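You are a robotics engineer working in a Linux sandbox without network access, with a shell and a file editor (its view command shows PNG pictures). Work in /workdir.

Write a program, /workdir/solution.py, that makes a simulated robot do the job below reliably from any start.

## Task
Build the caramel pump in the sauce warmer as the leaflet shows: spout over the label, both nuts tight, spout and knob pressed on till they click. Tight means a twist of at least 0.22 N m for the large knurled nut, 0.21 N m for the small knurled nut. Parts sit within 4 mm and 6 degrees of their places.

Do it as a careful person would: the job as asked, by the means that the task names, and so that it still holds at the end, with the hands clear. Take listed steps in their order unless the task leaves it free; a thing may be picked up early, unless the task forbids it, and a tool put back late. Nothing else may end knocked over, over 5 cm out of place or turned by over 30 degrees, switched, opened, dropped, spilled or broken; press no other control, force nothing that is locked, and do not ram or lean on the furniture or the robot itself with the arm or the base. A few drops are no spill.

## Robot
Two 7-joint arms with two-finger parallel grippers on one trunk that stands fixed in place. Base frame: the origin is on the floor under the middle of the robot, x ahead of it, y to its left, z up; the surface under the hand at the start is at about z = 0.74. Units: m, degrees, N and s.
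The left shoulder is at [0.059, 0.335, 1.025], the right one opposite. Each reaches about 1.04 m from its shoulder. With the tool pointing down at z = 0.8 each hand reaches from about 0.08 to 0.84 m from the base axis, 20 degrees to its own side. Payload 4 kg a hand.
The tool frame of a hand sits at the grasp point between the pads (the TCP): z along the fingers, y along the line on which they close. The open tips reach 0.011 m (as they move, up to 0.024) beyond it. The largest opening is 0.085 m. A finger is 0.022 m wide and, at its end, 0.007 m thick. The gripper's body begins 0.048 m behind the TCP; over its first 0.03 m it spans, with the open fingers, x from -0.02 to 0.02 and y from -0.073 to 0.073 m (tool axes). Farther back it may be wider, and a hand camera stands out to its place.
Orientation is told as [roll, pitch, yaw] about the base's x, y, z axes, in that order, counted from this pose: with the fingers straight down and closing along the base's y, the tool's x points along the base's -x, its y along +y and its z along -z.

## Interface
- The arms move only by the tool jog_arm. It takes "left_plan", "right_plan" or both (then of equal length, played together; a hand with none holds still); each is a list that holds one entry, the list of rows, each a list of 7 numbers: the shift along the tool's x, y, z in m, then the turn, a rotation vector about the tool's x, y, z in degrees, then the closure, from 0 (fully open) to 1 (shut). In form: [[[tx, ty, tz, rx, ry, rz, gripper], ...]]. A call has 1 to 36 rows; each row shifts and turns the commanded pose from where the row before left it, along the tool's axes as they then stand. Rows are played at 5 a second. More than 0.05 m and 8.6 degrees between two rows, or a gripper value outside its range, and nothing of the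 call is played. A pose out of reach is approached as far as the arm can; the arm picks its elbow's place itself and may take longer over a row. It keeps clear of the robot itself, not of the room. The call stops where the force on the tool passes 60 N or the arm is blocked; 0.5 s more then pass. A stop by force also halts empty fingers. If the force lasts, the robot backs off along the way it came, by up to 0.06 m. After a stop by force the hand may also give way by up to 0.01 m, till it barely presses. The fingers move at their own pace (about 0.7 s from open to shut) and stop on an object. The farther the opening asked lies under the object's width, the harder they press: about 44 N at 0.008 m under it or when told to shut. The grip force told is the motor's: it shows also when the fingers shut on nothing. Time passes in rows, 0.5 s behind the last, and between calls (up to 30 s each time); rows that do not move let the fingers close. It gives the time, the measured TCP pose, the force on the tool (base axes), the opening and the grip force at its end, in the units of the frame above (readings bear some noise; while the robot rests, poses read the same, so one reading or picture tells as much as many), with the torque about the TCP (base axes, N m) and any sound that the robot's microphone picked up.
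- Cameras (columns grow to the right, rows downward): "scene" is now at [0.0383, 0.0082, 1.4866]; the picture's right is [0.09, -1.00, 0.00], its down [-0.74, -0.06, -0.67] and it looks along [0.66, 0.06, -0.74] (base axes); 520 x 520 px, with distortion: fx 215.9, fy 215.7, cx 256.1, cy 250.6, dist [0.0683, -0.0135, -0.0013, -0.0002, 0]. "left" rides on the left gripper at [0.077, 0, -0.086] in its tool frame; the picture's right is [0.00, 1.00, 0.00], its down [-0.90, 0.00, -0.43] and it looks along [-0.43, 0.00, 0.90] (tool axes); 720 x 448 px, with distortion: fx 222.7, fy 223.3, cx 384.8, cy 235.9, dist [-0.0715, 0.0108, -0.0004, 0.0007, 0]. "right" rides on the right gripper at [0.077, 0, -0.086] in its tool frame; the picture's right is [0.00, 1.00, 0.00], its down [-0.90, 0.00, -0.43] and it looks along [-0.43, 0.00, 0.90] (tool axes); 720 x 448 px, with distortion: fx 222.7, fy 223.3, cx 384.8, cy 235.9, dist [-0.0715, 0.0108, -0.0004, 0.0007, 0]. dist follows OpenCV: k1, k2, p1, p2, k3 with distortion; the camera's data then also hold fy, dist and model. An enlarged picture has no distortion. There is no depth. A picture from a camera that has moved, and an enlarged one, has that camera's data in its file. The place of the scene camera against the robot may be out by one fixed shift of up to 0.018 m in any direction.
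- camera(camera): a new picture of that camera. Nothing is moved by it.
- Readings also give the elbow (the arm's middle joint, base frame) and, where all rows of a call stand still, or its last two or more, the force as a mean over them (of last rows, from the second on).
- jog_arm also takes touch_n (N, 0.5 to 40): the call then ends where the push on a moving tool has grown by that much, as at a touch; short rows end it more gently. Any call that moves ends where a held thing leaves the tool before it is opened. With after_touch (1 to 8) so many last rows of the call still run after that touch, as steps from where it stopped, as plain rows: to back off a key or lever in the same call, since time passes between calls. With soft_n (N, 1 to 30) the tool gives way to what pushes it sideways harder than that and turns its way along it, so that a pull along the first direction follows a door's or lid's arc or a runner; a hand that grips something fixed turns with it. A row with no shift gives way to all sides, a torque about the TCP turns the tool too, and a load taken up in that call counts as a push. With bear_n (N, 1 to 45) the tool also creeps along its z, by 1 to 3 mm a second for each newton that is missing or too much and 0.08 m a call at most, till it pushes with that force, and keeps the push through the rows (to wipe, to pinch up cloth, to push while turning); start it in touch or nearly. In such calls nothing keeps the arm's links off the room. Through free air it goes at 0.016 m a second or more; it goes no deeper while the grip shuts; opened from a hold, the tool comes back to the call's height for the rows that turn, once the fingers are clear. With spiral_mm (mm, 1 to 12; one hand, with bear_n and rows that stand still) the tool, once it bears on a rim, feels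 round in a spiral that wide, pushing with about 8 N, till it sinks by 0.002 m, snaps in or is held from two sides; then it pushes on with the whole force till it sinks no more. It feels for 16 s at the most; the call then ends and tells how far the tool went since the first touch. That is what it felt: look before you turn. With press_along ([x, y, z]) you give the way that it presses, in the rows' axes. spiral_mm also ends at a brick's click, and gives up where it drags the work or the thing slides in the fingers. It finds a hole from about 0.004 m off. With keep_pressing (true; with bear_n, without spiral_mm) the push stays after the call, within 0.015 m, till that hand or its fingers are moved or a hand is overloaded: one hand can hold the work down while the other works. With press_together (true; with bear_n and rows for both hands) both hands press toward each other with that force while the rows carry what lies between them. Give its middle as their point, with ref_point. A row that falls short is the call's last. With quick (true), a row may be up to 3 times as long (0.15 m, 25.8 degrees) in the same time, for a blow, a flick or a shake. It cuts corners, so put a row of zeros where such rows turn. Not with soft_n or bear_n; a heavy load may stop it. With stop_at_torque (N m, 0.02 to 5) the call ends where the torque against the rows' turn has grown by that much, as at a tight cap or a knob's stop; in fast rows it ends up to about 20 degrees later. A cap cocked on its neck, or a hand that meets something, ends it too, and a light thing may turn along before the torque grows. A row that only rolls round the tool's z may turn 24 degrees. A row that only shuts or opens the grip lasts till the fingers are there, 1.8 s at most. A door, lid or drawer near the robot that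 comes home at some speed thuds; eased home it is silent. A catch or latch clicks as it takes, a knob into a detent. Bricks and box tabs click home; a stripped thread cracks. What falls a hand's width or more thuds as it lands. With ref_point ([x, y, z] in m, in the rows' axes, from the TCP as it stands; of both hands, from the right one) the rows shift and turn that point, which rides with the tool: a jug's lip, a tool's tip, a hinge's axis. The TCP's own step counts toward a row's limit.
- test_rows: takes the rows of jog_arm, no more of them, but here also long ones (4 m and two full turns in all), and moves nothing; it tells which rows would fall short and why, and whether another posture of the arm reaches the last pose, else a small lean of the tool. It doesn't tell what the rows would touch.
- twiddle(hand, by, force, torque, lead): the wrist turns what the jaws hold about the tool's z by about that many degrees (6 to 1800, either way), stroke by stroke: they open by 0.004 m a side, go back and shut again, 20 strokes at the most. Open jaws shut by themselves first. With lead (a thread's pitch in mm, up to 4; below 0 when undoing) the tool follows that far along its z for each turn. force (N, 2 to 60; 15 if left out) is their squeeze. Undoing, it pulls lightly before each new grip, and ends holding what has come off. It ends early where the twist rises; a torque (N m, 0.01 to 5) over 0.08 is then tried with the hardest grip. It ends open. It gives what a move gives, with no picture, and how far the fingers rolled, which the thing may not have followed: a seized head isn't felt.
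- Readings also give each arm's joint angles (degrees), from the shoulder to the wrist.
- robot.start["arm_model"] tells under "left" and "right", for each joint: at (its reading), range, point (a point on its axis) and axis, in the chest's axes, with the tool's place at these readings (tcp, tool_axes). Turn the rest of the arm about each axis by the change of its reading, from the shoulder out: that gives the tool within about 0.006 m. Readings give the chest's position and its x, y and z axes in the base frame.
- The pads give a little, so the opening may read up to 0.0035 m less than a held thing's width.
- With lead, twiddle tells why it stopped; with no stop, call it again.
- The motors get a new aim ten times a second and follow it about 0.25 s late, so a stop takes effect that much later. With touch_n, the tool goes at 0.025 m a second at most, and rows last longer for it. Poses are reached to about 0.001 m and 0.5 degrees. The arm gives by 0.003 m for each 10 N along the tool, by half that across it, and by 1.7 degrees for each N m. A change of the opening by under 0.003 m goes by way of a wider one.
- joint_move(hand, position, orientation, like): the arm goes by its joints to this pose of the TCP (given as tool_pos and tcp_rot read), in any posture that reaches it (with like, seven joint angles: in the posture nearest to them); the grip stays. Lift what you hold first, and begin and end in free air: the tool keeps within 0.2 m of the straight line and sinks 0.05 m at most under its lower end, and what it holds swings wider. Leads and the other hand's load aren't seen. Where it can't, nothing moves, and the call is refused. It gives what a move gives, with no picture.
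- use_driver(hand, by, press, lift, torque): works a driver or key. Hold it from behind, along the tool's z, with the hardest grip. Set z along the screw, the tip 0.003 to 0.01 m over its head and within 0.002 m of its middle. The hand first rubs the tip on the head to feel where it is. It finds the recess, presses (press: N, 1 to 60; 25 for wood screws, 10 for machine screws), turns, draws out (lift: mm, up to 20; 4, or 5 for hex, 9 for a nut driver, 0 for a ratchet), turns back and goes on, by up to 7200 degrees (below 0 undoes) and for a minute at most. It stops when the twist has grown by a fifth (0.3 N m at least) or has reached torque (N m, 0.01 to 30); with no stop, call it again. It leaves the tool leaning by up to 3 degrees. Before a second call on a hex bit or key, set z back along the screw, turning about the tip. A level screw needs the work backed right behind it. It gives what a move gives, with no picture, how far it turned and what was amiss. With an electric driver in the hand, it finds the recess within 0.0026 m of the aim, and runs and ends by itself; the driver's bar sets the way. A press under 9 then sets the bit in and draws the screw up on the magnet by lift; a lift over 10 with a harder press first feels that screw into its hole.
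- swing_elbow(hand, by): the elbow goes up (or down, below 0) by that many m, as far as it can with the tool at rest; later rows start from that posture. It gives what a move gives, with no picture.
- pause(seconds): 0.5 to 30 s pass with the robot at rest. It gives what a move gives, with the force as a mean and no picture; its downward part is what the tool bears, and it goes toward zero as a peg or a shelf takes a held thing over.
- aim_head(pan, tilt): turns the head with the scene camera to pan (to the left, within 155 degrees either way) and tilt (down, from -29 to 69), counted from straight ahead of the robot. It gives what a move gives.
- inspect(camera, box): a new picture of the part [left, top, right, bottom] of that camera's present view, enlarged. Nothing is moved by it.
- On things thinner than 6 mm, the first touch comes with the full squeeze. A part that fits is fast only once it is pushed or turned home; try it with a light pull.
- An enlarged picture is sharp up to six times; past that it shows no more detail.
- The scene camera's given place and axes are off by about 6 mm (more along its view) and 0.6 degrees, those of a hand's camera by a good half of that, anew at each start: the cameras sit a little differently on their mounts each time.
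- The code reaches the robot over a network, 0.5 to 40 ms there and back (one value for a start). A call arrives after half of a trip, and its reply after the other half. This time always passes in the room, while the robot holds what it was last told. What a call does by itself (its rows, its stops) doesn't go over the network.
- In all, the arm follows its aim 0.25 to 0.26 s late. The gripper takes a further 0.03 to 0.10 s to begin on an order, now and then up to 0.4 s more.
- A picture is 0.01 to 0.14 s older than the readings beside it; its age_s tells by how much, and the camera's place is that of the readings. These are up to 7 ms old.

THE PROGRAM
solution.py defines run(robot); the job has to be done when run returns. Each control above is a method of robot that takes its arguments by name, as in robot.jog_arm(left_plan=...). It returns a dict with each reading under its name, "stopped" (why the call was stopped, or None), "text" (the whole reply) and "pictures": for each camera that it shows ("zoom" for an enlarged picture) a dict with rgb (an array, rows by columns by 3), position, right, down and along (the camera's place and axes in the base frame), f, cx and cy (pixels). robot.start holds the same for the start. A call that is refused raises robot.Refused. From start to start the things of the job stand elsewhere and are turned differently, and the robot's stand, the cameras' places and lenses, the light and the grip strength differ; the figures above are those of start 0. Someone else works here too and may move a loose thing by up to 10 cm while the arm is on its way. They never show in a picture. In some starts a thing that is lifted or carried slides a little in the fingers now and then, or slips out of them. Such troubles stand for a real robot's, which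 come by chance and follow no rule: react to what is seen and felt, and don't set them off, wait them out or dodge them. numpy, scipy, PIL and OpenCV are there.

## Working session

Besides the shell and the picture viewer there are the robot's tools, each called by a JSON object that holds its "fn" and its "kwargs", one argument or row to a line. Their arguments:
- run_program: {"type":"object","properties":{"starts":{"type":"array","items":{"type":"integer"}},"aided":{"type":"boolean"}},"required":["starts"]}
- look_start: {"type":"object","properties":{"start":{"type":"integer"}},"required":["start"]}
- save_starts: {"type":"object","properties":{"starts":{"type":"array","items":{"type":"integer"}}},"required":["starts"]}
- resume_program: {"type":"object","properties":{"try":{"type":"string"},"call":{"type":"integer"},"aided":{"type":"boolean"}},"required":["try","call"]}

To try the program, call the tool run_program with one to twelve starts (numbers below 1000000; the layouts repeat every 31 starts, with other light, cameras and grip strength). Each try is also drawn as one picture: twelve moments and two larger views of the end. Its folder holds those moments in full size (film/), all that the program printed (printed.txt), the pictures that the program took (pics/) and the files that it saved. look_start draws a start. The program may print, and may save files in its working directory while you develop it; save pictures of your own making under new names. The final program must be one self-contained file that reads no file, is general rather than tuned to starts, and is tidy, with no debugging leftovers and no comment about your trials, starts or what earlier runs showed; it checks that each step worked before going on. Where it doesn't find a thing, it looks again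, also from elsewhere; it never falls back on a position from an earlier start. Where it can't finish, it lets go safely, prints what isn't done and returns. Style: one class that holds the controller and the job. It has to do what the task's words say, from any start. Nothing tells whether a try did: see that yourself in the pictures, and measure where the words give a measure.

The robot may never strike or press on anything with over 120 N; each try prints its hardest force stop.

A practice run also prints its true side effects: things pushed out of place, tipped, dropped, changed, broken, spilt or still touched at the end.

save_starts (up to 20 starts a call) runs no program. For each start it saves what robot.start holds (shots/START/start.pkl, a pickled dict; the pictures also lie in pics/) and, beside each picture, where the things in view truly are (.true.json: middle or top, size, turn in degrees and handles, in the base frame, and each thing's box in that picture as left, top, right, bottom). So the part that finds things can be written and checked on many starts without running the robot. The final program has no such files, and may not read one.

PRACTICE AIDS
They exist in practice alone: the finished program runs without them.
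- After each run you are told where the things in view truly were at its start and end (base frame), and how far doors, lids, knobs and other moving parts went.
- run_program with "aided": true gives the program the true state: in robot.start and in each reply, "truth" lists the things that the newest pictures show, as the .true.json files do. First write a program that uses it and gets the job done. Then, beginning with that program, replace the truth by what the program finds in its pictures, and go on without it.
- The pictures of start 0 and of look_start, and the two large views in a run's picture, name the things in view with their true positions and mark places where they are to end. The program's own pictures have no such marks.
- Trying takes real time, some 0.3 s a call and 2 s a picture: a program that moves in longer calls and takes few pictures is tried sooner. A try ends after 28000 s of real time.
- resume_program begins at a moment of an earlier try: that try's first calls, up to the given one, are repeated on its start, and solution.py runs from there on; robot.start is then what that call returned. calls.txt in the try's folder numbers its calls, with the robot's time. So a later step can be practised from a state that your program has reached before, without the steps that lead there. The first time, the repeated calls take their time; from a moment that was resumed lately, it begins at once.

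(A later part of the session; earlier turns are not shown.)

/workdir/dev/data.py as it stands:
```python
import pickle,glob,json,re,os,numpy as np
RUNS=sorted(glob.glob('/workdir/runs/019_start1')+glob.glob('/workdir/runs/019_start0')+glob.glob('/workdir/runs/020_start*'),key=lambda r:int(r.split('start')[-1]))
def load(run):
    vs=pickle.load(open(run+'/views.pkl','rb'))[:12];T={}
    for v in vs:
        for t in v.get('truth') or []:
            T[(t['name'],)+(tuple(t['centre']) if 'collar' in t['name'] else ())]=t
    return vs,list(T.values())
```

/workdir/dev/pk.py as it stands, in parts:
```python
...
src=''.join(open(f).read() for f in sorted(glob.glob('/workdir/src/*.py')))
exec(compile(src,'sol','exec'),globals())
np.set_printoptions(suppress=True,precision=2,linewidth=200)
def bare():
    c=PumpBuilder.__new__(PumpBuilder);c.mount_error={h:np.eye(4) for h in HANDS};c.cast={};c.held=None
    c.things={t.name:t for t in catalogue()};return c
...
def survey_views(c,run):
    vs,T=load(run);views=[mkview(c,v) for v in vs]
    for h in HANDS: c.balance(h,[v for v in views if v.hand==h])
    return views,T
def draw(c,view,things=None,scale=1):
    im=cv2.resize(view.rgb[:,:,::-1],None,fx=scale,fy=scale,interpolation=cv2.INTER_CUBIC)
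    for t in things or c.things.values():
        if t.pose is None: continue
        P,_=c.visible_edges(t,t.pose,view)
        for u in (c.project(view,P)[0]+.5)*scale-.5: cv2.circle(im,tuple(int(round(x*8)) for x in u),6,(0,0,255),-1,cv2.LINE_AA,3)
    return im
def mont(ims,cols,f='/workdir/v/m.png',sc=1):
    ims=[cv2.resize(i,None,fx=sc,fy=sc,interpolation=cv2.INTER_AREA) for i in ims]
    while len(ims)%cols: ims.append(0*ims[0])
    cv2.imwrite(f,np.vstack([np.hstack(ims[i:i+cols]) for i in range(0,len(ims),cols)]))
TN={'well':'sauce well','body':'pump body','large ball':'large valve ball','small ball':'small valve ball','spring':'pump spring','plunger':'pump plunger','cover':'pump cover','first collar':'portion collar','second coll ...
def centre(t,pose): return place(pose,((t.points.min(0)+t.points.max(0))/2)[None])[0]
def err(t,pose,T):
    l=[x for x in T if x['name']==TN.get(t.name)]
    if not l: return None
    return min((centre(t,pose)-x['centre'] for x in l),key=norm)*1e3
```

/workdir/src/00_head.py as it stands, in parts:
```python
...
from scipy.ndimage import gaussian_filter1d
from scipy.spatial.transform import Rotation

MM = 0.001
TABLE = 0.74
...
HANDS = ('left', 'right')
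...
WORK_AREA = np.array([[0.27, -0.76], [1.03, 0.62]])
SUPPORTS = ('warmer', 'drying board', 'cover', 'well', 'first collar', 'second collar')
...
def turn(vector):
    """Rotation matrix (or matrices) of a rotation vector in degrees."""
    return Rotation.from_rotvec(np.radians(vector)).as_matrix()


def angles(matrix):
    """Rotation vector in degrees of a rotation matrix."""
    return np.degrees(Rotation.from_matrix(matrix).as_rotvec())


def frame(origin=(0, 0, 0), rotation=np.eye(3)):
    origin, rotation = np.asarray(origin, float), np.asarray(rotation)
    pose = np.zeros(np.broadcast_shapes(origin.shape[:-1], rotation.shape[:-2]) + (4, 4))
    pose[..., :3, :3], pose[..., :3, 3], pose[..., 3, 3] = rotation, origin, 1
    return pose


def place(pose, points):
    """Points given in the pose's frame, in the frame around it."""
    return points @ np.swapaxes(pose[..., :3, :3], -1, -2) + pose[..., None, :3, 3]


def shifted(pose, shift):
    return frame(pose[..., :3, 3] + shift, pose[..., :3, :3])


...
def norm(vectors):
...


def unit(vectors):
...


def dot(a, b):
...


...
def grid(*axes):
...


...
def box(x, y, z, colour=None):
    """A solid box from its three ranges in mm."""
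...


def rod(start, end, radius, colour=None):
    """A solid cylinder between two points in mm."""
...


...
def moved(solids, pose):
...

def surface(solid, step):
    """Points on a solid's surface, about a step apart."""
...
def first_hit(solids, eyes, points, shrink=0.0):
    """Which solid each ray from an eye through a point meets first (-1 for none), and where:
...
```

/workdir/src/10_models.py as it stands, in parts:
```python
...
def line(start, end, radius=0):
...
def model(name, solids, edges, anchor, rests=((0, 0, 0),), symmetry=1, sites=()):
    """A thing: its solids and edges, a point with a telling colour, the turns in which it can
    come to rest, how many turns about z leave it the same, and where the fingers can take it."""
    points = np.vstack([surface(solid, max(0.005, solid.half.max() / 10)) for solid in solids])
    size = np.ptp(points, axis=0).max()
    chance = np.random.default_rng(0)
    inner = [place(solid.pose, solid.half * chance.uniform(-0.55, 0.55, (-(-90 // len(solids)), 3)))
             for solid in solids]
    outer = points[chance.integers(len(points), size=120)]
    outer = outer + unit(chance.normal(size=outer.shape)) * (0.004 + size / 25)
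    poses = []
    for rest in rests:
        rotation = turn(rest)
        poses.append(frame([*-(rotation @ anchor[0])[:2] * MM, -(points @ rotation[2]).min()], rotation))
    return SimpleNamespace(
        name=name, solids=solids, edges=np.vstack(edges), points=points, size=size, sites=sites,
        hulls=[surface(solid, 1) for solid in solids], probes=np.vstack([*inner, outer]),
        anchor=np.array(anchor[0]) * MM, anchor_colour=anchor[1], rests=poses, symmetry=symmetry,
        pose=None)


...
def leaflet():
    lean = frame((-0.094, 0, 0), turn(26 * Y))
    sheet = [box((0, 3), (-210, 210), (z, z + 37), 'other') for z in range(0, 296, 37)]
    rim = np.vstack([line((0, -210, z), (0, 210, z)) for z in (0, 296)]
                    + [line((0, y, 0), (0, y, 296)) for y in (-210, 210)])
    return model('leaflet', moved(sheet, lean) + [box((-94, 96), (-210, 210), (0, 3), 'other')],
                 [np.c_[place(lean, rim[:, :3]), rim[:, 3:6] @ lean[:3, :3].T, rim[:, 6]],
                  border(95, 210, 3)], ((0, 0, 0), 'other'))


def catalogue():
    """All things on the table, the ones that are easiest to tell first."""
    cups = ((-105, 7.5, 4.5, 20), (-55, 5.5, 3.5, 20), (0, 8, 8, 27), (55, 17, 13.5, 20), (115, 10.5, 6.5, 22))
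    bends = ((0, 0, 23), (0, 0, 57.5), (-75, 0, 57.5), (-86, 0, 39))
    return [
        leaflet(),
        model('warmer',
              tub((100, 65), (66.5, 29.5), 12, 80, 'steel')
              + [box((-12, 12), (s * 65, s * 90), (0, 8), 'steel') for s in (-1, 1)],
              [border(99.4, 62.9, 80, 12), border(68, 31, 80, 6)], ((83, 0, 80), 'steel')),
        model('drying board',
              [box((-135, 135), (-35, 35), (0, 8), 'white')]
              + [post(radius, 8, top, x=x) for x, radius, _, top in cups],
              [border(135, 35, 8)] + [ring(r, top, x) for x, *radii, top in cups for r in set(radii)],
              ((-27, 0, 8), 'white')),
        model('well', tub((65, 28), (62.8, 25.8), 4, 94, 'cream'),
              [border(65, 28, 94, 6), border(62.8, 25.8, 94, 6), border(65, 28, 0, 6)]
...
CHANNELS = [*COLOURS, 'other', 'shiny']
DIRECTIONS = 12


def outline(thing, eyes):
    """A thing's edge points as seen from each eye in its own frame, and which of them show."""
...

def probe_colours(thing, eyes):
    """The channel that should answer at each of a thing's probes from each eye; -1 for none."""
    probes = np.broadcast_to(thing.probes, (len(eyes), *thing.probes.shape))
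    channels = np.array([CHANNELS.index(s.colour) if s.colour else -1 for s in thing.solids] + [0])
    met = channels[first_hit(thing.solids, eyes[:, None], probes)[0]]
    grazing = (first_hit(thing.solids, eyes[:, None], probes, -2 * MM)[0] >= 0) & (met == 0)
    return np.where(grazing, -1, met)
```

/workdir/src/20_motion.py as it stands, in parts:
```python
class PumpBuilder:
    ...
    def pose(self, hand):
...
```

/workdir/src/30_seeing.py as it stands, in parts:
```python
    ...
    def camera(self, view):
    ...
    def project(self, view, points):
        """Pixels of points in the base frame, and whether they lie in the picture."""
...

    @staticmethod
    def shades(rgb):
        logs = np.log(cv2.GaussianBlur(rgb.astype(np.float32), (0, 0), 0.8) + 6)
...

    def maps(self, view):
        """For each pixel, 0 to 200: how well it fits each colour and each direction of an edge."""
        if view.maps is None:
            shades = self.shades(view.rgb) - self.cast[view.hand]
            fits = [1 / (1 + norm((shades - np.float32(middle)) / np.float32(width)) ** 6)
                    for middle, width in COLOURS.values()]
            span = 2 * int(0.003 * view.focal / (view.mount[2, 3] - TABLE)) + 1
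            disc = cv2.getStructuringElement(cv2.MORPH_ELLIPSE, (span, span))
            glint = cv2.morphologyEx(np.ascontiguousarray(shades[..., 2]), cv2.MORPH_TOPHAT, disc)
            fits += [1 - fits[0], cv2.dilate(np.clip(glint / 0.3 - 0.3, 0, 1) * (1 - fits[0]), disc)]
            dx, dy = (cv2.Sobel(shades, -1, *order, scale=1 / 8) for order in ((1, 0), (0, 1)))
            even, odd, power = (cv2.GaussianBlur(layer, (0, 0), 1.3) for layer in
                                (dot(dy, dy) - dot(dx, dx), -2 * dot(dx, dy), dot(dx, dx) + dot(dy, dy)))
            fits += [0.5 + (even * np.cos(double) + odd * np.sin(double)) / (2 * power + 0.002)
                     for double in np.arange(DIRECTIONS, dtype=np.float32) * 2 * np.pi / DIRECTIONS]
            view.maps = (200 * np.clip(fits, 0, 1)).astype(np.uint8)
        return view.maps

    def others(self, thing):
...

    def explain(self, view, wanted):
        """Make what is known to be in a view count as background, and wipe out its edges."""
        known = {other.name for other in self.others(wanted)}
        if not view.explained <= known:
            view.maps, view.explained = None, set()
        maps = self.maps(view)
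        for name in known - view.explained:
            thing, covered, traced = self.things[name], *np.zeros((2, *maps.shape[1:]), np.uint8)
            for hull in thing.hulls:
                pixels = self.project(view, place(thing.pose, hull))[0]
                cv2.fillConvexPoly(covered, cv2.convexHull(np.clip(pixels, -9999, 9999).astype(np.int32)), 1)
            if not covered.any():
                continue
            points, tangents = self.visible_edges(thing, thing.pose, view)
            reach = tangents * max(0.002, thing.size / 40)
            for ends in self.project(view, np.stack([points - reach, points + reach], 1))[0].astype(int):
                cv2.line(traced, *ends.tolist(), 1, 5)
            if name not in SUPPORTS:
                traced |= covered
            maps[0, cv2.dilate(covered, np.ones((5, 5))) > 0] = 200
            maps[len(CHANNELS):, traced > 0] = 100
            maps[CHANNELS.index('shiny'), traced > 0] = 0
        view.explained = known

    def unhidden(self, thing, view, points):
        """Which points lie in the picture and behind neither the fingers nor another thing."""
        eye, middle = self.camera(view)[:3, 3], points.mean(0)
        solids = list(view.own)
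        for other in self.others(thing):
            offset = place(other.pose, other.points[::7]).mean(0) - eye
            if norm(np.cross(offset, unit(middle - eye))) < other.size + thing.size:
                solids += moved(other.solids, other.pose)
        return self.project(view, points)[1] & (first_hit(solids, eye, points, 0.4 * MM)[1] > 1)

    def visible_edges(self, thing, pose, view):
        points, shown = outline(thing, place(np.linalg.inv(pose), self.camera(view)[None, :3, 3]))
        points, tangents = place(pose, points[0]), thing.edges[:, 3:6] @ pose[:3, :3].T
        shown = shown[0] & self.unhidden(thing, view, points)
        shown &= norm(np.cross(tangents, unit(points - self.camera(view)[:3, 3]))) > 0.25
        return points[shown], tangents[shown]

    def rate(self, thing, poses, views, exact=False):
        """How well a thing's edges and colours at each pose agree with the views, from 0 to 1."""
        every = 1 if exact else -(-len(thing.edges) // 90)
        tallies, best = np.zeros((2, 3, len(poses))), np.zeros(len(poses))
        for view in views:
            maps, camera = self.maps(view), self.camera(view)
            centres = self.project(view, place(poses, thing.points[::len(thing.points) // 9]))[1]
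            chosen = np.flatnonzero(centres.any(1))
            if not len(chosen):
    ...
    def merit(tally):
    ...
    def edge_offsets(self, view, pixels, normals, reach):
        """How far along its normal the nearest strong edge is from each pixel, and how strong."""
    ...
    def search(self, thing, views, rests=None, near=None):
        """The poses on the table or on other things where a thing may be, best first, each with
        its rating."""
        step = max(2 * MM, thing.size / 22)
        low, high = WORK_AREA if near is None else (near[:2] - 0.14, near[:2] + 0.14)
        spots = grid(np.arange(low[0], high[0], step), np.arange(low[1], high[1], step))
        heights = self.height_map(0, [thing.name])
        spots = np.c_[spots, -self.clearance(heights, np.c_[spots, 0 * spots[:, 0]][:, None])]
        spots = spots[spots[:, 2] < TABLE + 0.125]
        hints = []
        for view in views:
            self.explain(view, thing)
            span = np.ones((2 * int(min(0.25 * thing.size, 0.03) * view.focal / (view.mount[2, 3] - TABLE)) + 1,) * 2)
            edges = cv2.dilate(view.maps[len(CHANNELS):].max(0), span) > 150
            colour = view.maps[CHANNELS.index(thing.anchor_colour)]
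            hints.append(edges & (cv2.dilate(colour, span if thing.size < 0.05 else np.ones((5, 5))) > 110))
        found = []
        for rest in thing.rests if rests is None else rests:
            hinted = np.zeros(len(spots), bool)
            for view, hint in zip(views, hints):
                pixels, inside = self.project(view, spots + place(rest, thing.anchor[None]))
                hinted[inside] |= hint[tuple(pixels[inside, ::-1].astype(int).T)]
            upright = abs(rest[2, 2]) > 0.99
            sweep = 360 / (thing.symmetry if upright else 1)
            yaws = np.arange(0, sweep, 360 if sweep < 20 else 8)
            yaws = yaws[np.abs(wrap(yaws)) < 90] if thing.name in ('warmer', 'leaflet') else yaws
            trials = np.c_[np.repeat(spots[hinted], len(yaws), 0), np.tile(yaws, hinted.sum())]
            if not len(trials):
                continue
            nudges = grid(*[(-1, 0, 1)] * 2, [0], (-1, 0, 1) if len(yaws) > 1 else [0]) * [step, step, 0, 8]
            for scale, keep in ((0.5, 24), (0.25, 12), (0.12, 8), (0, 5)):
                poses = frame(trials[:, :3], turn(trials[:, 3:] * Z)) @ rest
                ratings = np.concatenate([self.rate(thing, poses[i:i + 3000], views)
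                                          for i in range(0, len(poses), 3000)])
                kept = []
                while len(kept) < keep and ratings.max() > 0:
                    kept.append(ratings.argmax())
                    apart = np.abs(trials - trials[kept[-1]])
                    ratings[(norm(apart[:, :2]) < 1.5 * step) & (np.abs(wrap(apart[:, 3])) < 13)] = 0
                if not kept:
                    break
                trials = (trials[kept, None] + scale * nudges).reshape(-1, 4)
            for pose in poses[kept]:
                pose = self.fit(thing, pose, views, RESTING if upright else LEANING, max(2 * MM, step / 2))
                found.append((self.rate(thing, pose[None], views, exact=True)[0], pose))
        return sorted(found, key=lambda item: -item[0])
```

View /workdir/v/m.png

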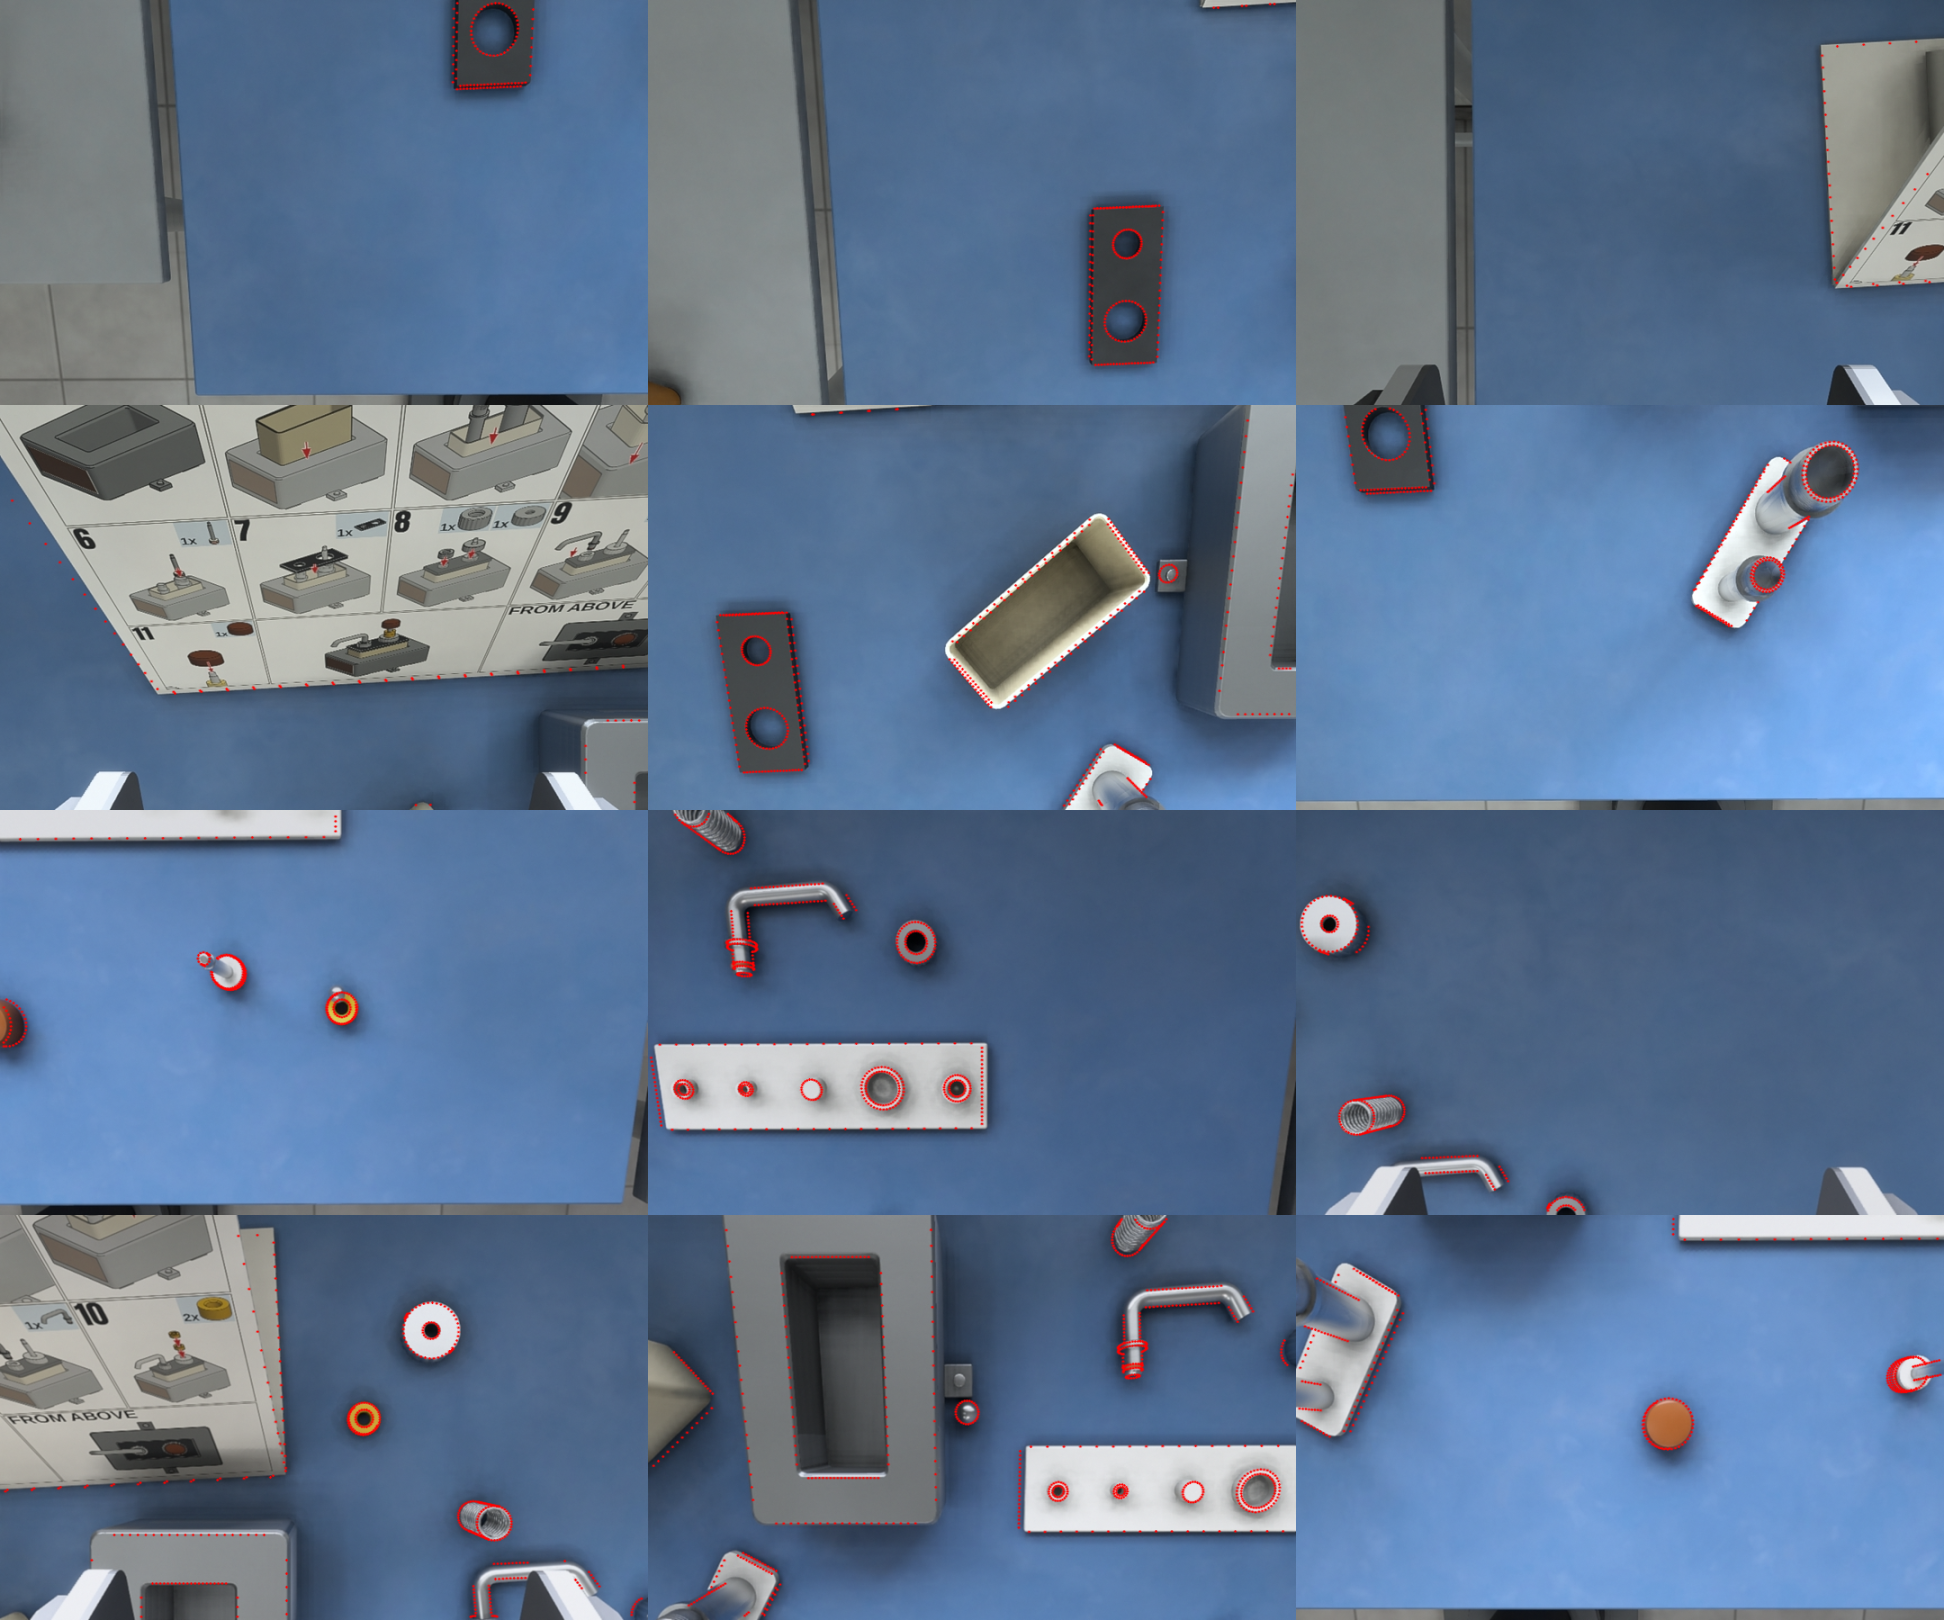

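```bash
cd /workdir; python3 - <<'E'
s=open('src/10_models.py').read()
i=s.index("def probe_colours")
s=s[:i]+'''def templates(thing, eyes):
    """What each eye in a thing's frame should see: points, the direction of the edge at each
    (if it is one), and the channel that should answer there, with the hidden ones (-1) last."""
    points, shown = outline(thing, eyes)
    tangents = np.broadcast_to(thing.edges[:, 3:6], points.shape)
    shown &= norm(np.cross(tangents, unit(points - eyes[:, None]))) > 0.25
    probes = np.broadcast_to(thing.probes, (len(eyes), *thing.probes.shape))
    colours = np.array([CHANNELS.index(s.colour) if s.colour else -1 for s in thing.solids] + [0])
    met = colours[first_hit(thing.solids, eyes[:, None], probes)[0]]
    met[(first_hit(thing.solids, eyes[:, None], probes, -2 * MM)[0] >= 0) & (met == 0)] = -1
    channels = np.hstack([np.where(shown, EDGE, -1), met])
    order = np.argsort((channels < 0) + np.arange(channels.shape[1]) * 0.618 % 1)
    rows = np.arange(len(eyes))[:, None]
    return (np.float32(np.hstack([points, probes]))[rows, order],
            np.float32(np.hstack([tangents, 0 * probes]))[rows, order], channels[rows, order])
'''
s=s.replace("DIRECTIONS = 12\n","EDGE, DIRECTIONS = len(CHANNELS), 8\nSIGHT_LINES = unit(np.array([p for p in grid(*[range(-3, 4)] * 3) if np.abs(p).max() == 3], float))\n")
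s=s.replace("name=name, solids=solids, edges=np.vstack(edges),","name=name, solids=solids, edges=np.vstack(edges), groups=edges, centre=points.mean(0), sketches=None,")
s=s.replace("""              + [box((-12, 12), (s * 65, s * 90), (0, 8), 'steel') for s in (-1, 1)],""","""              + [box((-12, 12), (s * 65, s * 90), (0, 6), 'steel') for s in (-1, 1)]
              + [rod((0, y, 6), (0, y, 12), 6) for y in (-79, 79)],""")
s=s.replace("turn(26 * Y)","turn(27.5 * Y)")
open('src/10_models.py','w').write(s)
s=open('src/30_seeing.py').read()
i=s.index("    def explain(");j=s.index("    def unhidden(")
s=s[:i]+'''    def cover(self, view, hulls):
        """The part of a view that these convex things take up."""
        covered = np.zeros(view.rgb.shape[:2], np.uint8)
        for hull in hulls:
            pixels = np.clip(self.project(view, hull)[0], -9999, 9999)
            cv2.fillConvexPoly(covered, cv2.convexHull(pixels.astype(np.int32)), 1)
        return covered

    def explain(self, view, wanted):
        """Make what is known to be in a view count as background, and wipe out its edges."""
        known = {other.name for other in self.others(wanted)} | {'fingers'}
        if not view.explained <= known:
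            view.maps, view.explained = None, set()
        maps = self.maps(view)
        for name in known - view.explained:
            thing = self.things.get(name)
            hulls = [surface(solid, 1) for solid in (moved(thing.solids, thing.pose) if thing else view.own[:-1])]
            covered = cv2.dilate(self.cover(view, hulls), np.ones((7, 7)))
            traced = covered.copy()
            if name in SUPPORTS and covered.any():
                traced &= 1 - self.cover(view, [place(thing.pose, thing.hulls[0])])
                points, tangents = self.visible_edges(thing, thing.pose, view)
                reach = tangents * max(0.002, thing.size / 40)
                for ends in self.project(view, np.stack([points - reach, points + reach], 1))[0].astype(int):
                    cv2.line(traced, *ends.tolist(), 1, 3)
            maps[0, covered > 0] = 200
            maps[EDGE:, traced > 0] = 100
            maps[CHANNELS.index('shiny'), traced > 0] //= 2
        view.explained = known

'''+s[j:]
i=s.index("    def rate(");j=s.index("    @staticmethod\n    def merit")
s=s[:i]+'''    def rate(self, thing, poses, views, samples=None):
        """How well a thing's edges and colours at each pose agree with the views, from 0 to 1;
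        roughly, if only so many samples are to be used."""
        if thing.sketches is None:
            thing.sketches = [part[:, :150] for part in templates(thing, thing.centre + 0.35 * SIGHT_LINES)]
        tallies, best = np.zeros((2, 3, len(poses))), np.zeros(len(poses))
        centres = place(poses, thing.centre[None])[:, 0]
        for view in views:
            camera, (pixels, _) = self.camera(view), self.project(view, centres)
            reach = 0.4 * thing.size * view.focal / norm(centres - camera[:3, 3])
            half = np.array(view.rgb.shape[1::-1]) / 2
            chosen = np.flatnonzero((np.abs(pixels - half) < half + reach[:, None]).all(1))
            if not len(chosen):
                continue
            local = np.float32(np.linalg.inv(camera) @ poses[chosen])
            eyes = -np.einsum('ni,nij->nj', local[:, :3, 3], local[:, :3, :3])
            if samples:
                sight = ((eyes - thing.centre) @ SIGHT_LINES.T).argmax(1)
                points, tangents, channels = (part[sight, :samples] for part in thing.sketches)
            else:
                points, tangents, channels = templates(thing, eyes)
            x, y, z = np.swapaxes(local[:, :3, :3] @ np.swapaxes(points, 1, 2) + local[:, :3, 3:], 0, 1)
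            dx, dy, dz = np.swapaxes(local[:, :3, :3] @ np.swapaxes(tangents, 1, 2), 0, 1)
            bearing = np.rint(np.arctan2(dy - dz * y / z, dx - dz * x / z) * (DIRECTIONS / np.pi)).astype(int)
            u = (view.focal * x / z + float(view.centre[0] + 0.5)).astype(int)
            v = (view.focal * y / z + float(view.centre[1] + 0.5)).astype(int)
            inside = (u > 0) & (u < 2 * half[0]) & (v > 0) & (v < 2 * half[1])
            if not samples:
                inside &= self.unhidden(thing, view, place(poses[chosen], points))
            kinds = np.float32([channels == EDGE, (channels > 0) & (channels < EDGE), channels == 0])
            layers = channels + (channels == EDGE) * (bearing % DIRECTIONS)
            answers = np.float32(self.maps(view)[layers, v * inside, u * inside] * inside) / 200
            tally = np.array([dot(kinds, answers), dot(kinds, np.float32(inside))]) / np.maximum(kinds.sum(2), 1)
            tallies[..., chosen] += tally
            best[chosen] = np.maximum(best[chosen], self.merit(tally) * (tally[1, 0] > 0.8))
        return np.maximum(self.merit(tallies), best) if samples else self.merit(tallies)

'''+s[j:]
s=s.replace("eye, middle = self.camera(view)[:3, 3], points.mean(0)","eye, middle = self.camera(view)[:3, 3], points.reshape(-1, 3).mean(0)")
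s=s.replace("""            offset = place(other.pose, other.points[::7]).mean(0) - eye
            if norm(np.cross(offset, unit(middle - eye))) < other.size + thing.size:""","""            offset, sight = place(other.pose, other.centre[None])[0] - eye, unit(middle - eye)
            if norm(offset - dot(offset, sight) * sight) < 0.7 * (other.size + thing.size):""")
s=s.replace("""        points, shown = outline(thing, place(np.linalg.inv(pose), self.camera(view)[None, :3, 3]))
""","""        if not self.project(view, place(pose, thing.edges[:, :3]))[1].any():
            return np.zeros((2, 0, 3))
        points, shown = outline(thing, place(np.linalg.inv(pose), self.camera(view)[None, :3, 3]))
""")
s=s.replace("view.maps[len(CHANNELS):]","view.maps[EDGE:]")
s=s.replace("spots = spots[spots[:, 2] < TABLE + 0.125]","spots = spots[(spots[:, 2] < TABLE + 0.125) & (self.inside_table(spots) > 0.015)]")
s=s.replace("""            for scale, keep in ((0.5, 24), (0.25, 12), (0.12, 8), (0, 5)):
                poses = frame(trials[:, :3], turn(trials[:, 3:] * Z)) @ rest
                ratings = np.concatenate([self.rate(thing, poses[i:i + 3000], views)
                                          for i in range(0, len(poses), 3000)])
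                kept = []""","""            poses = frame(trials[:, :3], turn(trials[:, 3:] * Z)) @ rest
            ratings = [self.rate(thing, poses[i:i + 4000], views, 32) for i in range(0, len(poses), 4000)]
            trials = trials[np.argsort(-np.concatenate(ratings))[:2500]]
            for scale, keep in ((0.5, 24), (0.25, 12), (0.12, 8), (0, 5)):
                poses = frame(trials[:, :3], turn(trials[:, 3:] * Z)) @ rest
                ratings, kept = self.rate(thing, poses, views, 150), []""")
s=s.replace("self.rate(thing, pose[None], views, exact=True)","self.rate(thing, pose[None], views)")
s=s.replace('''    def maps(self, view):''','''    def find_table(self, views):
        spots = np.c_[grid(*(np.arange(low, high, 0.01) for low, high in WORK_AREA.T))]
        spots, blue = np.c_[spots, np.full(len(spots), TABLE)], np.zeros(len(spots), bool)
        for view in views:
            pixels, inside = self.project(view, spots)
            wide = cv2.erode(self.maps(view)[0], np.ones((25, 25)))
            blue[inside] |= wide[tuple(pixels[inside, ::-1].astype(int).T)] > 150
        self.table_sides = ConvexHull(spots[blue, :2]).equations

    def inside_table(self, spots):
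        """How far these spots are from the nearest edge of the table."""
        return 0.01 - (spots[:, :2] @ self.table_sides[:, :2].T + self.table_sides[:, 2]).max(1)

    def maps(self, view):''')
open('src/30_seeing.py','w').write(s)
s=open('src/00_head.py').read()
s=s.replace("from scipy.spatial.transform","from scipy.spatial import ConvexHull\nfrom scipy.spatial.transform")
open('src/00_head.py','w').write(s)
s=open('dev/pk.py').read()
s=s.replace("    return views,T\n","    c.find_table(views)\n    if os.path.exists(run+'/mount.pkl'): c.mount_error=pickle.load(open(run+'/mount.pkl','rb'))\n    return views,T\n")
s=s.replace("exec(compile(src,'sol','exec'),globals())","open('/tmp/sol.py','w').write(src);exec(compile(src,'/tmp/sol.py','exec'),globals())")
s+='''
def rows_for(c,t,view,reach):
    cam=c.camera(view);P,sh=outline(t,place(np.linalg.inv(t.pose),cam[None,:3,3]));L=P[0];P=place(t.pose,L);Tn=t.edges[:,3:6]@t.pose[:3,:3].T
    sh=sh[0]&c.unhidden(t,view,P)&(norm(np.cross(Tn,unit(P-cam[:3,3])))>.25);idx=np.flatnonzero(sh)
    if len(idx)<4: return None
    P,Tn=P[sh],Tn[sh];px=c.project(view,P)[0];n=unit(c.project(view,P+1e-4*Tn)[0]-px)[:,::-1]*[1,-1]
    rays=(P-cam[:3,3])@cam[:3,:3];d=rays[:,2];w=max(2.5,reach*view.focal/d.mean());off,st=c.edge_offsets(view,px,n,w)
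    pull=np.c_[n*view.focal,-dot(n,px-view.centre)]/d[:,None]
    return SimpleNamespace(idx=idx,L=L[sh],P=P,off=off,w=st/(1+(2.5*off/w)**2),pull=pull,rays=rays,push=pull@cam[:3,:3].T,sc=view.focal/d.mean())
'''
open('dev/pk.py','w').write(s)
E
cat > dev/p1.py <<'E'
from pk import *
import cProfile,pstats
sel=sys.argv[1:]
def go(run):
    c=bare();views,T=survey_views(c,run);line=run[-8:];t1=time.process_time()
    for t in c.things.values():
        t0=time.process_time()
        f=c.search(t,views,None if t.name in('spring','plunger','spout') else t.rests[:1])
        if f:
            t.pose=f[0][1];sec=[r for r,p in f if norm(centre(t,p)-centre(t,t.pose))>0.012];e=err(t,t.pose,T)
            line+=f' |{t.name[0]+t.name[-3:]} {f[0][0]*100:.0f}/{max(sec+[0])*100:.0f}'+(f' ERR{norm(e):.0f}' if e is not None and norm(e[:2])>3 else '')
        else: line+=f' |{t.name} NONE'
    w=c.things['warmer'].pose
    print(line,'%.0fs'%(time.process_time()-t1),(w[:2,3]*1e3).round(),'%.1f'%np.degrees(np.arctan2(w[1,0],w[0,0])),flush=True)
    pickle.dump({t.name:t.pose for t in c.things.values()},open(run+'/poses.pkl','wb'))
    if len(sel)==1: mont([draw(c,v) for v in views],3,sc=.9)
for run in RUNS:
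    if sel and run.split('start')[-1] not in sel: continue
    if len(sel)==1:
        cProfile.run('go(run)','/tmp/prof');pstats.Stats('/tmp/prof').sort_stats('tottime').print_stats(9)
    else: go(run)
E
cd dev; OMP_NUM_THREADS=1 python3 p1.py 1 | cut -c1-260 | grep -v '^$'
```

```text
9_start1 |llet 86/38 |wmer 81/38 |dard 73/37 ERR4 |well 72/40 ERR3 |cver 83/15 |body 77/0 |knob 73/0 |flar 92/0 |slar 48/19 |sout 60/20 ERR4 |pger 58/40 ERR4 |lnut 84/0 |snut 66/21 |sing 33/11 |lall 45/0 |sall 21/12 30s [ 659. -110.] 0.0
Mon Dec 21 18:35:31 2026    /tmp/prof
         3293890 function calls (3293886 primitive calls) in 33.499 seconds
   Ordered by: internal time
   List reduced from 352 to 9 due to restriction <9>
   ncalls  tottime  percall  cumtime  percall filename:lineno(function)
      354    9.650    0.027   15.630    0.044 /tmp/sol.py:712(rate)
     4626    4.464    0.001    5.421    0.001 /tmp/sol.py:168(first_hit)
    17993    2.648    0.000    3.475    0.000 /tmp/sol.py:611(project)
    93445    1.962    0.000    1.962    0.000 {method 'reduce' of 'numpy.ufunc' objects}
   130843    1.468    0.000    1.468    0.000 {built-in method numpy._core._multiarray_umath.c_einsum}
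       16    1.191    0.074   30.299    1.894 /tmp/sol.py:803(search)
     2121    0.993    0.000    2.551    0.001 /tmp/sol.py:642(maps)
     1666    0.657    0.000    1.962    0.001 /tmp/sol.py:755(edge_offsets)
```

```bash
cd /workdir/dev; export OMP_NUM_THREADS=1; (python3 p1.py 0 5 13 19 20 26 33 > /tmp/a.txt & python3 p1.py 35 39 43 45 46 65 >/tmp/b.txt; wait); cat /tmp/a.txt /tmp/b.txt
```

```text
9_start0 |llet 65/47 ERR11 |wmer 82/37 |dard 75/44 ERR6 |well 71/40 ERR4 |cver 81/0 ERR3 |body 88/45 ERR4 |knob 82/0 |flar 81/69 |slar 69/0 |sout 55/21 ERR3 |pger 86/51 |lnut 90/33 |snut 62/0 |sing 60/11 |lall 38/37 |sall 65/0 29s [613.  40.] -0.3
0_start5 |llet 80/58 |wmer 68/39 |dard 74/37 ERR9 |well 62/31 |cver 83/36 |body 87/48 |knob 87/0 ERR4 |flar 92/88 ERR4 |slar 88/0 ERR5 |sout 57/18 ERR5 |pger 85/32 ERR5 |lnut 90/0 ERR5 |snut 70/0 ERR5 |sing 38/28 ERR5 |lall 52/26 ERR5 |sall 65/0 ERR5 28s [661. -57.] 0.3
_start13 |llet 81/52 ERR5 |wmer 53/33 |dard 61/36 ERR7 |well 51/0 ERR4 |cver 70/12 |body 58/41 ERR4 |knob 72/0 |flar 71/38 |slar 48/17 |sout 59/22 ERR3 |pger 67/33 |lnut 85/0 |snut 62/22 |sing 45/15 |lall 36/28 ERR295 |sall 23/0 ERR300 24s [606. 139.] 0.2
_start19 |llet 90/56 ERR5 |wmer 65/26 |dard 70/40 ERR7 |well 76/33 ERR3 |cver 83/31 ERR4 |body 86/52 ERR3 |knob 82/0 ERR4 |flar 83/68 |slar 68/28 ERR4 |sout 49/24 |pger 88/40 ERR3 |lnut 53/0 ERR4 |snut 73/0 ERR4 |sing 35/20 |lall 44/8 ERR4 |sall 30/7 22s [657. -56.] -0.2
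_start20 |llet 95/61 ERR6 |wmer 70/41 |dard 74/40 |well 75/0 ERR5 |cver 84/35 ERR4 |body 86/30 ERR4 |knob 80/0 ERR5 |flar 91/86 ERR7 |slar 87/0 ERR6 |sout 62/21 ERR8 |pger 52/37 ERR7 |lnut 54/0 ERR6 |snut 73/32 ERR6 |sing 74/23 ERR7 |lall 42/39 |sall 64/0 ERR7 21s [658. -66.] -0.1
_start26 |llet 78/76 ERR4 |wmer 59/33 |dard 72/33 ERR4 |well 51/0 ERR6 |cver 45/0 ERR8 |body 59/26 ERR4 |knob 83/0 |flar 93/84 |slar 84/0 |sout 52/5 ERR5 |pger 51/48 ERR163 |lnut 58/0 |snut 57/27 |sing 9/8 ERR236 |lall 18/7 ERR398 |sall 9/0 ERR59 23s [611.  40.] -0.1
_start33 |llet 93/61 |wmer 74/38 |dard 74/37 ERR6 |well 68/36 ERR3 |cver 84/0 |body 80/37 ERR3 |knob 80/0 |flar 86/79 ERR4 |slar 79/0 ERR3 |sout 51/22 |pger 82/47 ERR5 |lnut 86/0 ERR3 |snut 84/17 ERR3 |sing 47/20 |lall 35/27 ERR349 |sall 26/16 ERR361 20s [663.  -8.] 0.0
_start35 |llet 49/45 ERR139 |wmer 57/31 |dard 74/37 ERR5 |well 56/20 |cver 71/31 |body 85/50 |knob 78/0 ERR5 |flar 89/82 ERR4 |slar 83/0 ERR4 |sout 58/22 ERR6 |pger 82/43 ERR5 |lnut 81/0 ERR5 |snut 75/28 ERR5 |sing 41/11 ERR6 |lall 42/16 ERR5 |sall 21/6 ERR5 35s [614. -61.] -0.3
_start39 |llet 65/55 ERR14 |wmer 77/43 |dard 65/30 ERR3 |well 48/25 |cver 68/27 ERR5 |body 81/45 ERR6 |knob 78/0 ERR3 |flar 80/79 ERR3 |slar 79/0 ERR3 |sout 41/18 |pger 89/38 ERR4 |lnut 88/0 |snut 54/0 ERR4 |sing 37/28 ERR4 |lall 42/32 ERR4 |sall 38/5 ERR5 27s [663. -14.] 0.1
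_start43 |llet 82/58 |wmer 66/34 |dard 68/38 ERR8 |well 71/33 |cver 73/0 |body 86/28 |knob 81/0 ERR7 |flar 92/48 ERR7 |slar 48/0 ERR7 |sout 51/11 ERR7 |pger 70/27 ERR7 |lnut 52/0 ERR7 |snut 48/33 ERR7 |sing 19/8 ERR7 |lall 36/0 ERR4 |sall 28/0 ERR7 26s [610.  42.] -0.2
_start45 |llet 83/56 |wmer 50/26 |dard 63/37 ERR7 |well 36/19 ERR6 |cver 83/40 |body 85/45 |knob 82/0 ERR6 |flar 89/66 ERR7 |slar 66/0 ERR7 |sout 60/26 ERR5 |pger 86/40 ERR5 |lnut 52/0 ERR6 |snut 86/39 ERR6 |sing 58/26 ERR5 |lall 40/15 ERR174 |sall 30/23 ERR171 25s [614. -60.] -3.9
_start46 |llet 73/63 ERR10 |wmer 61/33 |dard 66/39 ERR6 |well 43/21 ERR4 |cver 75/27 |body 87/23 |knob 84/0 ERR5 |flar 78/76 ERR5 |slar 76/0 ERR5 |sout 73/26 ERR10 |pger 58/27 ERR4 |lnut 52/0 ERR4 |snut 40/7 ERR5 |sing 30/12 ERR3 |lall 44/39 ERR508 |sall 31/0 ERR507 22s [613.  38.] -0.1
_start65 |llet 81/56 ERR7 |wmer 56/33 |dard 73/34 |well 76/52 ERR5 |cver 83/34 ERR6 |body 80/32 ERR5 |knob 82/0 ERR6 |flar 87/85 ERR6 |slar 85/0 ERR6 |sout 41/7 ERR9 |pger 88/36 ERR6 |lnut 59/0 ERR7 |snut 41/0 ERR8 |sing 27/7 ERR6 |lall 40/33 ERR508 |sall 35/5 ERR520 23s [606. -11.] 2.1
```

```bash
cd /workdir/dev; cat > p2.py <<'E'
from pk import *
for run in RUNS:
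    c=bare();views,T=survey_views(c,run);c.mount_error={h:np.eye(4) for h in HANDS};poses=pickle.load(open(run+'/poses.pkl','rb'));use=[]
    for n,p in poses.items():
        t=c.things[n];t.pose=p
        if p is None or n in('leaflet','warmer','drying board','spout','spring') or 'ball' in n: continue
        e=err(t,p,T)
        if e is None or norm(e)>12 or p[2,2]<.9: continue
        if n in('well','cover','body'):
            y=[x for x in T if x['name']==TN[n]][0]['yaw']+90;y0=np.degrees(np.arctan2(p[1,0],p[0,0]));d=(y-y0+90)%180-90
            p=frame(p[:3,3],turn((y0+d)*Z))
        e=err(t,p,T);t.pose=shifted(p,-e*[1,1,0]*MM);use.append(t)
    for n in poses:
        if c.things[n] not in use and 'ball' in n: c.things[n].pose=None
    out=run[-8:]
    for h in HANDS:
        mine=[v for v in views if v.hand==h];big=[t for t in use]
        cand=grid(np.arange(-1.2,1.21,.2),np.arange(-1.2,1.21,.2),[0]);sc=[]
        for a in cand:
            c.mount_error[h]=frame(rotation=turn(a));sc.append(sum(c.rate(t,t.pose[None],mine,150)[0] for t in use))
        c.mount_error[h]=frame(rotation=turn(cand[np.argmax(sc)]))
        for reach in (3,3,2,2,1.5,1.5):
            A=[np.diag([1/3e-3]*3+[1/.008]*3)];b=[-A[0]@np.r_[c.mount_error[h][:3,3],np.radians(angles(c.mount_error[h][:3,:3]))]]
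            for t in use:
                for v in mine:
                    r=rows_for(c,t,v,reach*MM)
                    if r is None: continue
                    w=np.sqrt(r.w*min(1,40/len(r.w)));A.append(-np.c_[r.pull,np.cross(r.rays,r.pull)]*w[:,None]);b.append(r.off*w)
            x=np.linalg.lstsq(np.vstack(A),np.concatenate(b),rcond=None)[0];c.mount_error[h]=c.mount_error[h]@frame(x[:3],turn(np.degrees(x[3:])))
        out+=f" {c.mount_error[h][:3,3]*1e3} {angles(c.mount_error[h][:3,:3])} {np.std(np.concatenate(b[1:])):.2f}"
    print(out);pickle.dump(c.mount_error,open(run+'/mount.pkl','wb'))
E
export OMP_NUM_THREADS=1; python3 p2.py;(python3 p1.py 0 1 5 13 19 20 26 > /tmp/a.txt & python3 p1.py 33 35 39 43 45 46 65 >/tmp/b.txt; wait); cat /tmp/a.txt /tmp/b.txt
```

```text
9_start0 [0.45 3.31 2.59] [ 0.05  0.05 -0.24] 0.25 [-4.49  2.21 -1.38] [0.18 0.76 0.27] 0.35
9_start1 [-2.9  -1.26  0.6 ] [0.03 0.27 0.03] 0.21 [-0.52 -0.41  3.22] [-0.1  -0.08  0.05] 0.39
0_start5 [ 0.74 -0.95  0.23] [-0.45 -0.09  0.01] 0.25 [ 3.08  1.37 -1.4 ] [-0.02  0.25 -0.12] 0.37
_start13 [ 3.05  4.39 -7.23] [ 0.71 -0.52 -0.06] 0.39 [-0.5   0.37  2.34] [0.15 0.29 0.33] 0.31
_start19 [ 1.   -2.71  1.06] [ 0.07 -0.42 -0.12] 0.28 [1.68 0.37 3.73] [0.38 0.11 0.19] 0.37
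_start20 [ 2.72 -4.06  1.9 ] [-0.06 -0.1   0.1 ] 0.28 [-5.36 -2.97 -1.78] [-0.16 -0.02 -0.25] 0.38
_start26 [-4.01 -0.08 -6.4 ] [0.32 0.51 0.07] 0.34 [-2.29  1.55 -2.49] [ 0.38  0.3  -0.23] 0.42
_start33 [1.27 3.7  0.18] [ 0.08 -0.04  0.09] 0.27 [3.37 0.08 4.24] [-0.14 -0.08  0.17] 0.40
_start35 [0.06 1.97 5.36] [0.76 0.   0.01] 0.28 [-1.14 -0.15  1.63] [-0.51  0.05 -0.28] 0.42
_start39 [-1.31 -1.12  6.56] [-0.64  0.   -0.21] 0.34 [0.02 3.43 2.58] [ 0.16 -0.18 -0.28] 0.33
_start43 [ 1.94  1.66 -2.76] [ 0.09 -0.08 -0.42] 0.30 [-3.88 -4.24 -0.47] [0.4  0.25 0.07] 0.39
_start45 [0.72 0.82 1.3 ] [ 0.13 -0.26 -0.31] 0.26 [3.93 1.37 5.3 ] [-0.46 -0.34 -0.01] 0.33
_start46 [-0.02  0.23  6.91] [-0.03 -0.15 -0.1 ] 0.34 [ 0.15 -2.96  5.07] [ 0.36 -0.02  0.07] 0.31
_start65 [-0.84 -2.28  2.06] [ 0.51 -0.13 -0.18] 0.28 [-2.63 -0.32 -2.44] [ 0.11 -0.39 -0.21] 0.32
9_start0 |llet 67/47 ERR10 |wmer 85/45 |dard 75/40 ERR5 |well 73/0 |cver 82/0 |body 89/46 |knob 83/0 |flar 91/75 |slar 75/0 |sout 54/21 |pger 86/49 |lnut 90/33 |snut 73/47 |sing 51/11 |lall 48/39 |sall 65/0 23s [609.  40.] -0.0
9_start1 |llet 89/39 |wmer 82/37 |dard 74/37 ERR5 |well 73/39 |cver 83/0 |body 81/25 |knob 74/0 |flar 91/0 |slar 48/19 |sout 60/19 ERR3 |pger 80/39 |lnut 85/0 |snut 75/29 |sing 39/11 |lall 51/0 |sall 19/13 21s [ 659. -110.] 0.1
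0_start5 |llet 79/54 |wmer 70/41 |dard 71/35 ERR5 |well 69/34 |cver 83/0 |body 88/46 |knob 88/0 |flar 92/90 |slar 90/0 |sout 59/18 |pger 86/38 |lnut 90/0 |snut 70/0 |sing 41/27 |lall 53/29 |sall 55/0 22s [659. -60.] 0.2
_start13 |llet 74/66 ERR5 |wmer 72/32 |dard 69/37 ERR5 |well 63/0 |cver 81/36 |body 81/46 |knob 80/0 |flar 88/73 |slar 74/0 |sout 60/24 |pger 69/35 |lnut 81/0 |snut 73/28 |sing 47/17 |lall 41/34 |sall 62/0 21s [609. 139.] -0.0
_start19 |llet 62/56 ERR19 |wmer 78/46 |dard 76/41 ERR5 |well 77/0 |cver 83/31 |body 86/52 |knob 87/0 |flar 92/89 |slar 89/0 |sout 54/27 ERR3 |pger 89/39 |lnut 83/0 |snut 76/0 |sing 42/18 |lall 50/7 |sall 39/7 21s [659. -60.] 0.0
_start20 |llet 93/61 |wmer 85/47 |dard 75/40 ERR5 |well 75/0 |cver 86/34 |body 89/33 |knob 82/0 |flar 91/89 |slar 89/0 |sout 62/21 |pger 55/37 |lnut 84/0 |snut 74/23 |sing 73/23 |lall 53/40 |sall 62/0 20s [660. -60.] -0.0
_start26 |llet 87/58 |wmer 82/43 |dard 74/40 ERR5 |well 72/0 |cver 72/24 |body 65/26 |knob 85/0 |flar 93/87 |slar 88/0 |sout 58/24 |pger 56/51 |lnut 84/32 |snut 64/51 |sing 83/11 |lall 47/32 |sall 51/0 22s [610.  41.] 0.1
_start33 |llet 94/48 |wmer 82/43 |dard 76/37 ERR4 |well 76/35 |cver 84/0 |body 80/37 |knob 82/0 |flar 91/89 |slar 89/0 |sout 57/25 ERR3 |pger 82/47 |lnut 86/0 |snut 84/39 |sing 54/19 |lall 42/28 |sall 57/0 21s [659. -10.] -0.0
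_start35 |llet 46/45 ERR140 |wmer 78/42 |dard 75/44 ERR5 |well 67/36 |cver 82/37 |body 88/51 |knob 82/0 |flar 91/82 |slar 83/0 |sout 57/23 |pger 83/45 |lnut 81/0 |snut 76/33 |sing 43/11 |lall 48/29 |sall 41/0 26s [610. -60.] -0.1
_start39 |llet 66/55 ERR13 |wmer 85/45 |dard 67/41 ERR5 |well 70/35 |cver 85/35 |body 84/47 |knob 79/0 |flar 83/81 |slar 82/18 |sout 46/18 |pger 89/45 |lnut 88/0 |snut 73/0 |sing 38/28 |lall 51/35 |sall 56/5 19s [660. -10.] 0.0
_start43 |llet 83/60 |wmer 81/37 |dard 69/39 ERR5 |well 71/27 |cver 83/37 |body 88/38 |knob 81/0 |flar 92/88 |slar 88/0 |sout 51/19 |pger 87/29 |lnut 86/0 |snut 67/29 |sing 25/16 |lall 55/0 |sall 62/0 23s [609.  40.] -0.0
_start45 |llet 64/58 ERR19 |wmer 85/45 |dard 70/40 ERR5 |well 47/22 |cver 84/40 |body 86/46 |knob 83/0 |flar 88/88 |slar 89/0 |sout 60/24 |pger 86/38 |lnut 89/0 |snut 85/44 |sing 62/27 |lall 48/40 |sall 72/0 22s [610. -60.] -0.1
_start46 |llet 92/61 |wmer 83/40 |dard 75/25 ERR5 |well 58/22 |cver 83/12 |body 90/30 |knob 86/0 |flar 90/89 |slar 89/0 |sout 71/30 |pger 72/33 |lnut 83/0 |snut 78/14 |sing 60/15 |lall 61/38 |sall 51/0 ERR3 21s [609.  40.] -0.1
_start65 |llet 85/59 |wmer 84/45 |dard 74/35 ERR4 |well 77/51 |cver 85/34 |body 83/31 |knob 82/0 |flar 88/87 |slar 87/0 |sout 60/23 |pger 89/32 |lnut 86/0 |snut 75/0 |sing 34/14 |lall 39/36 ERR512 |sall 35/0 ERR513 23s [610. -10.] -0.0
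```

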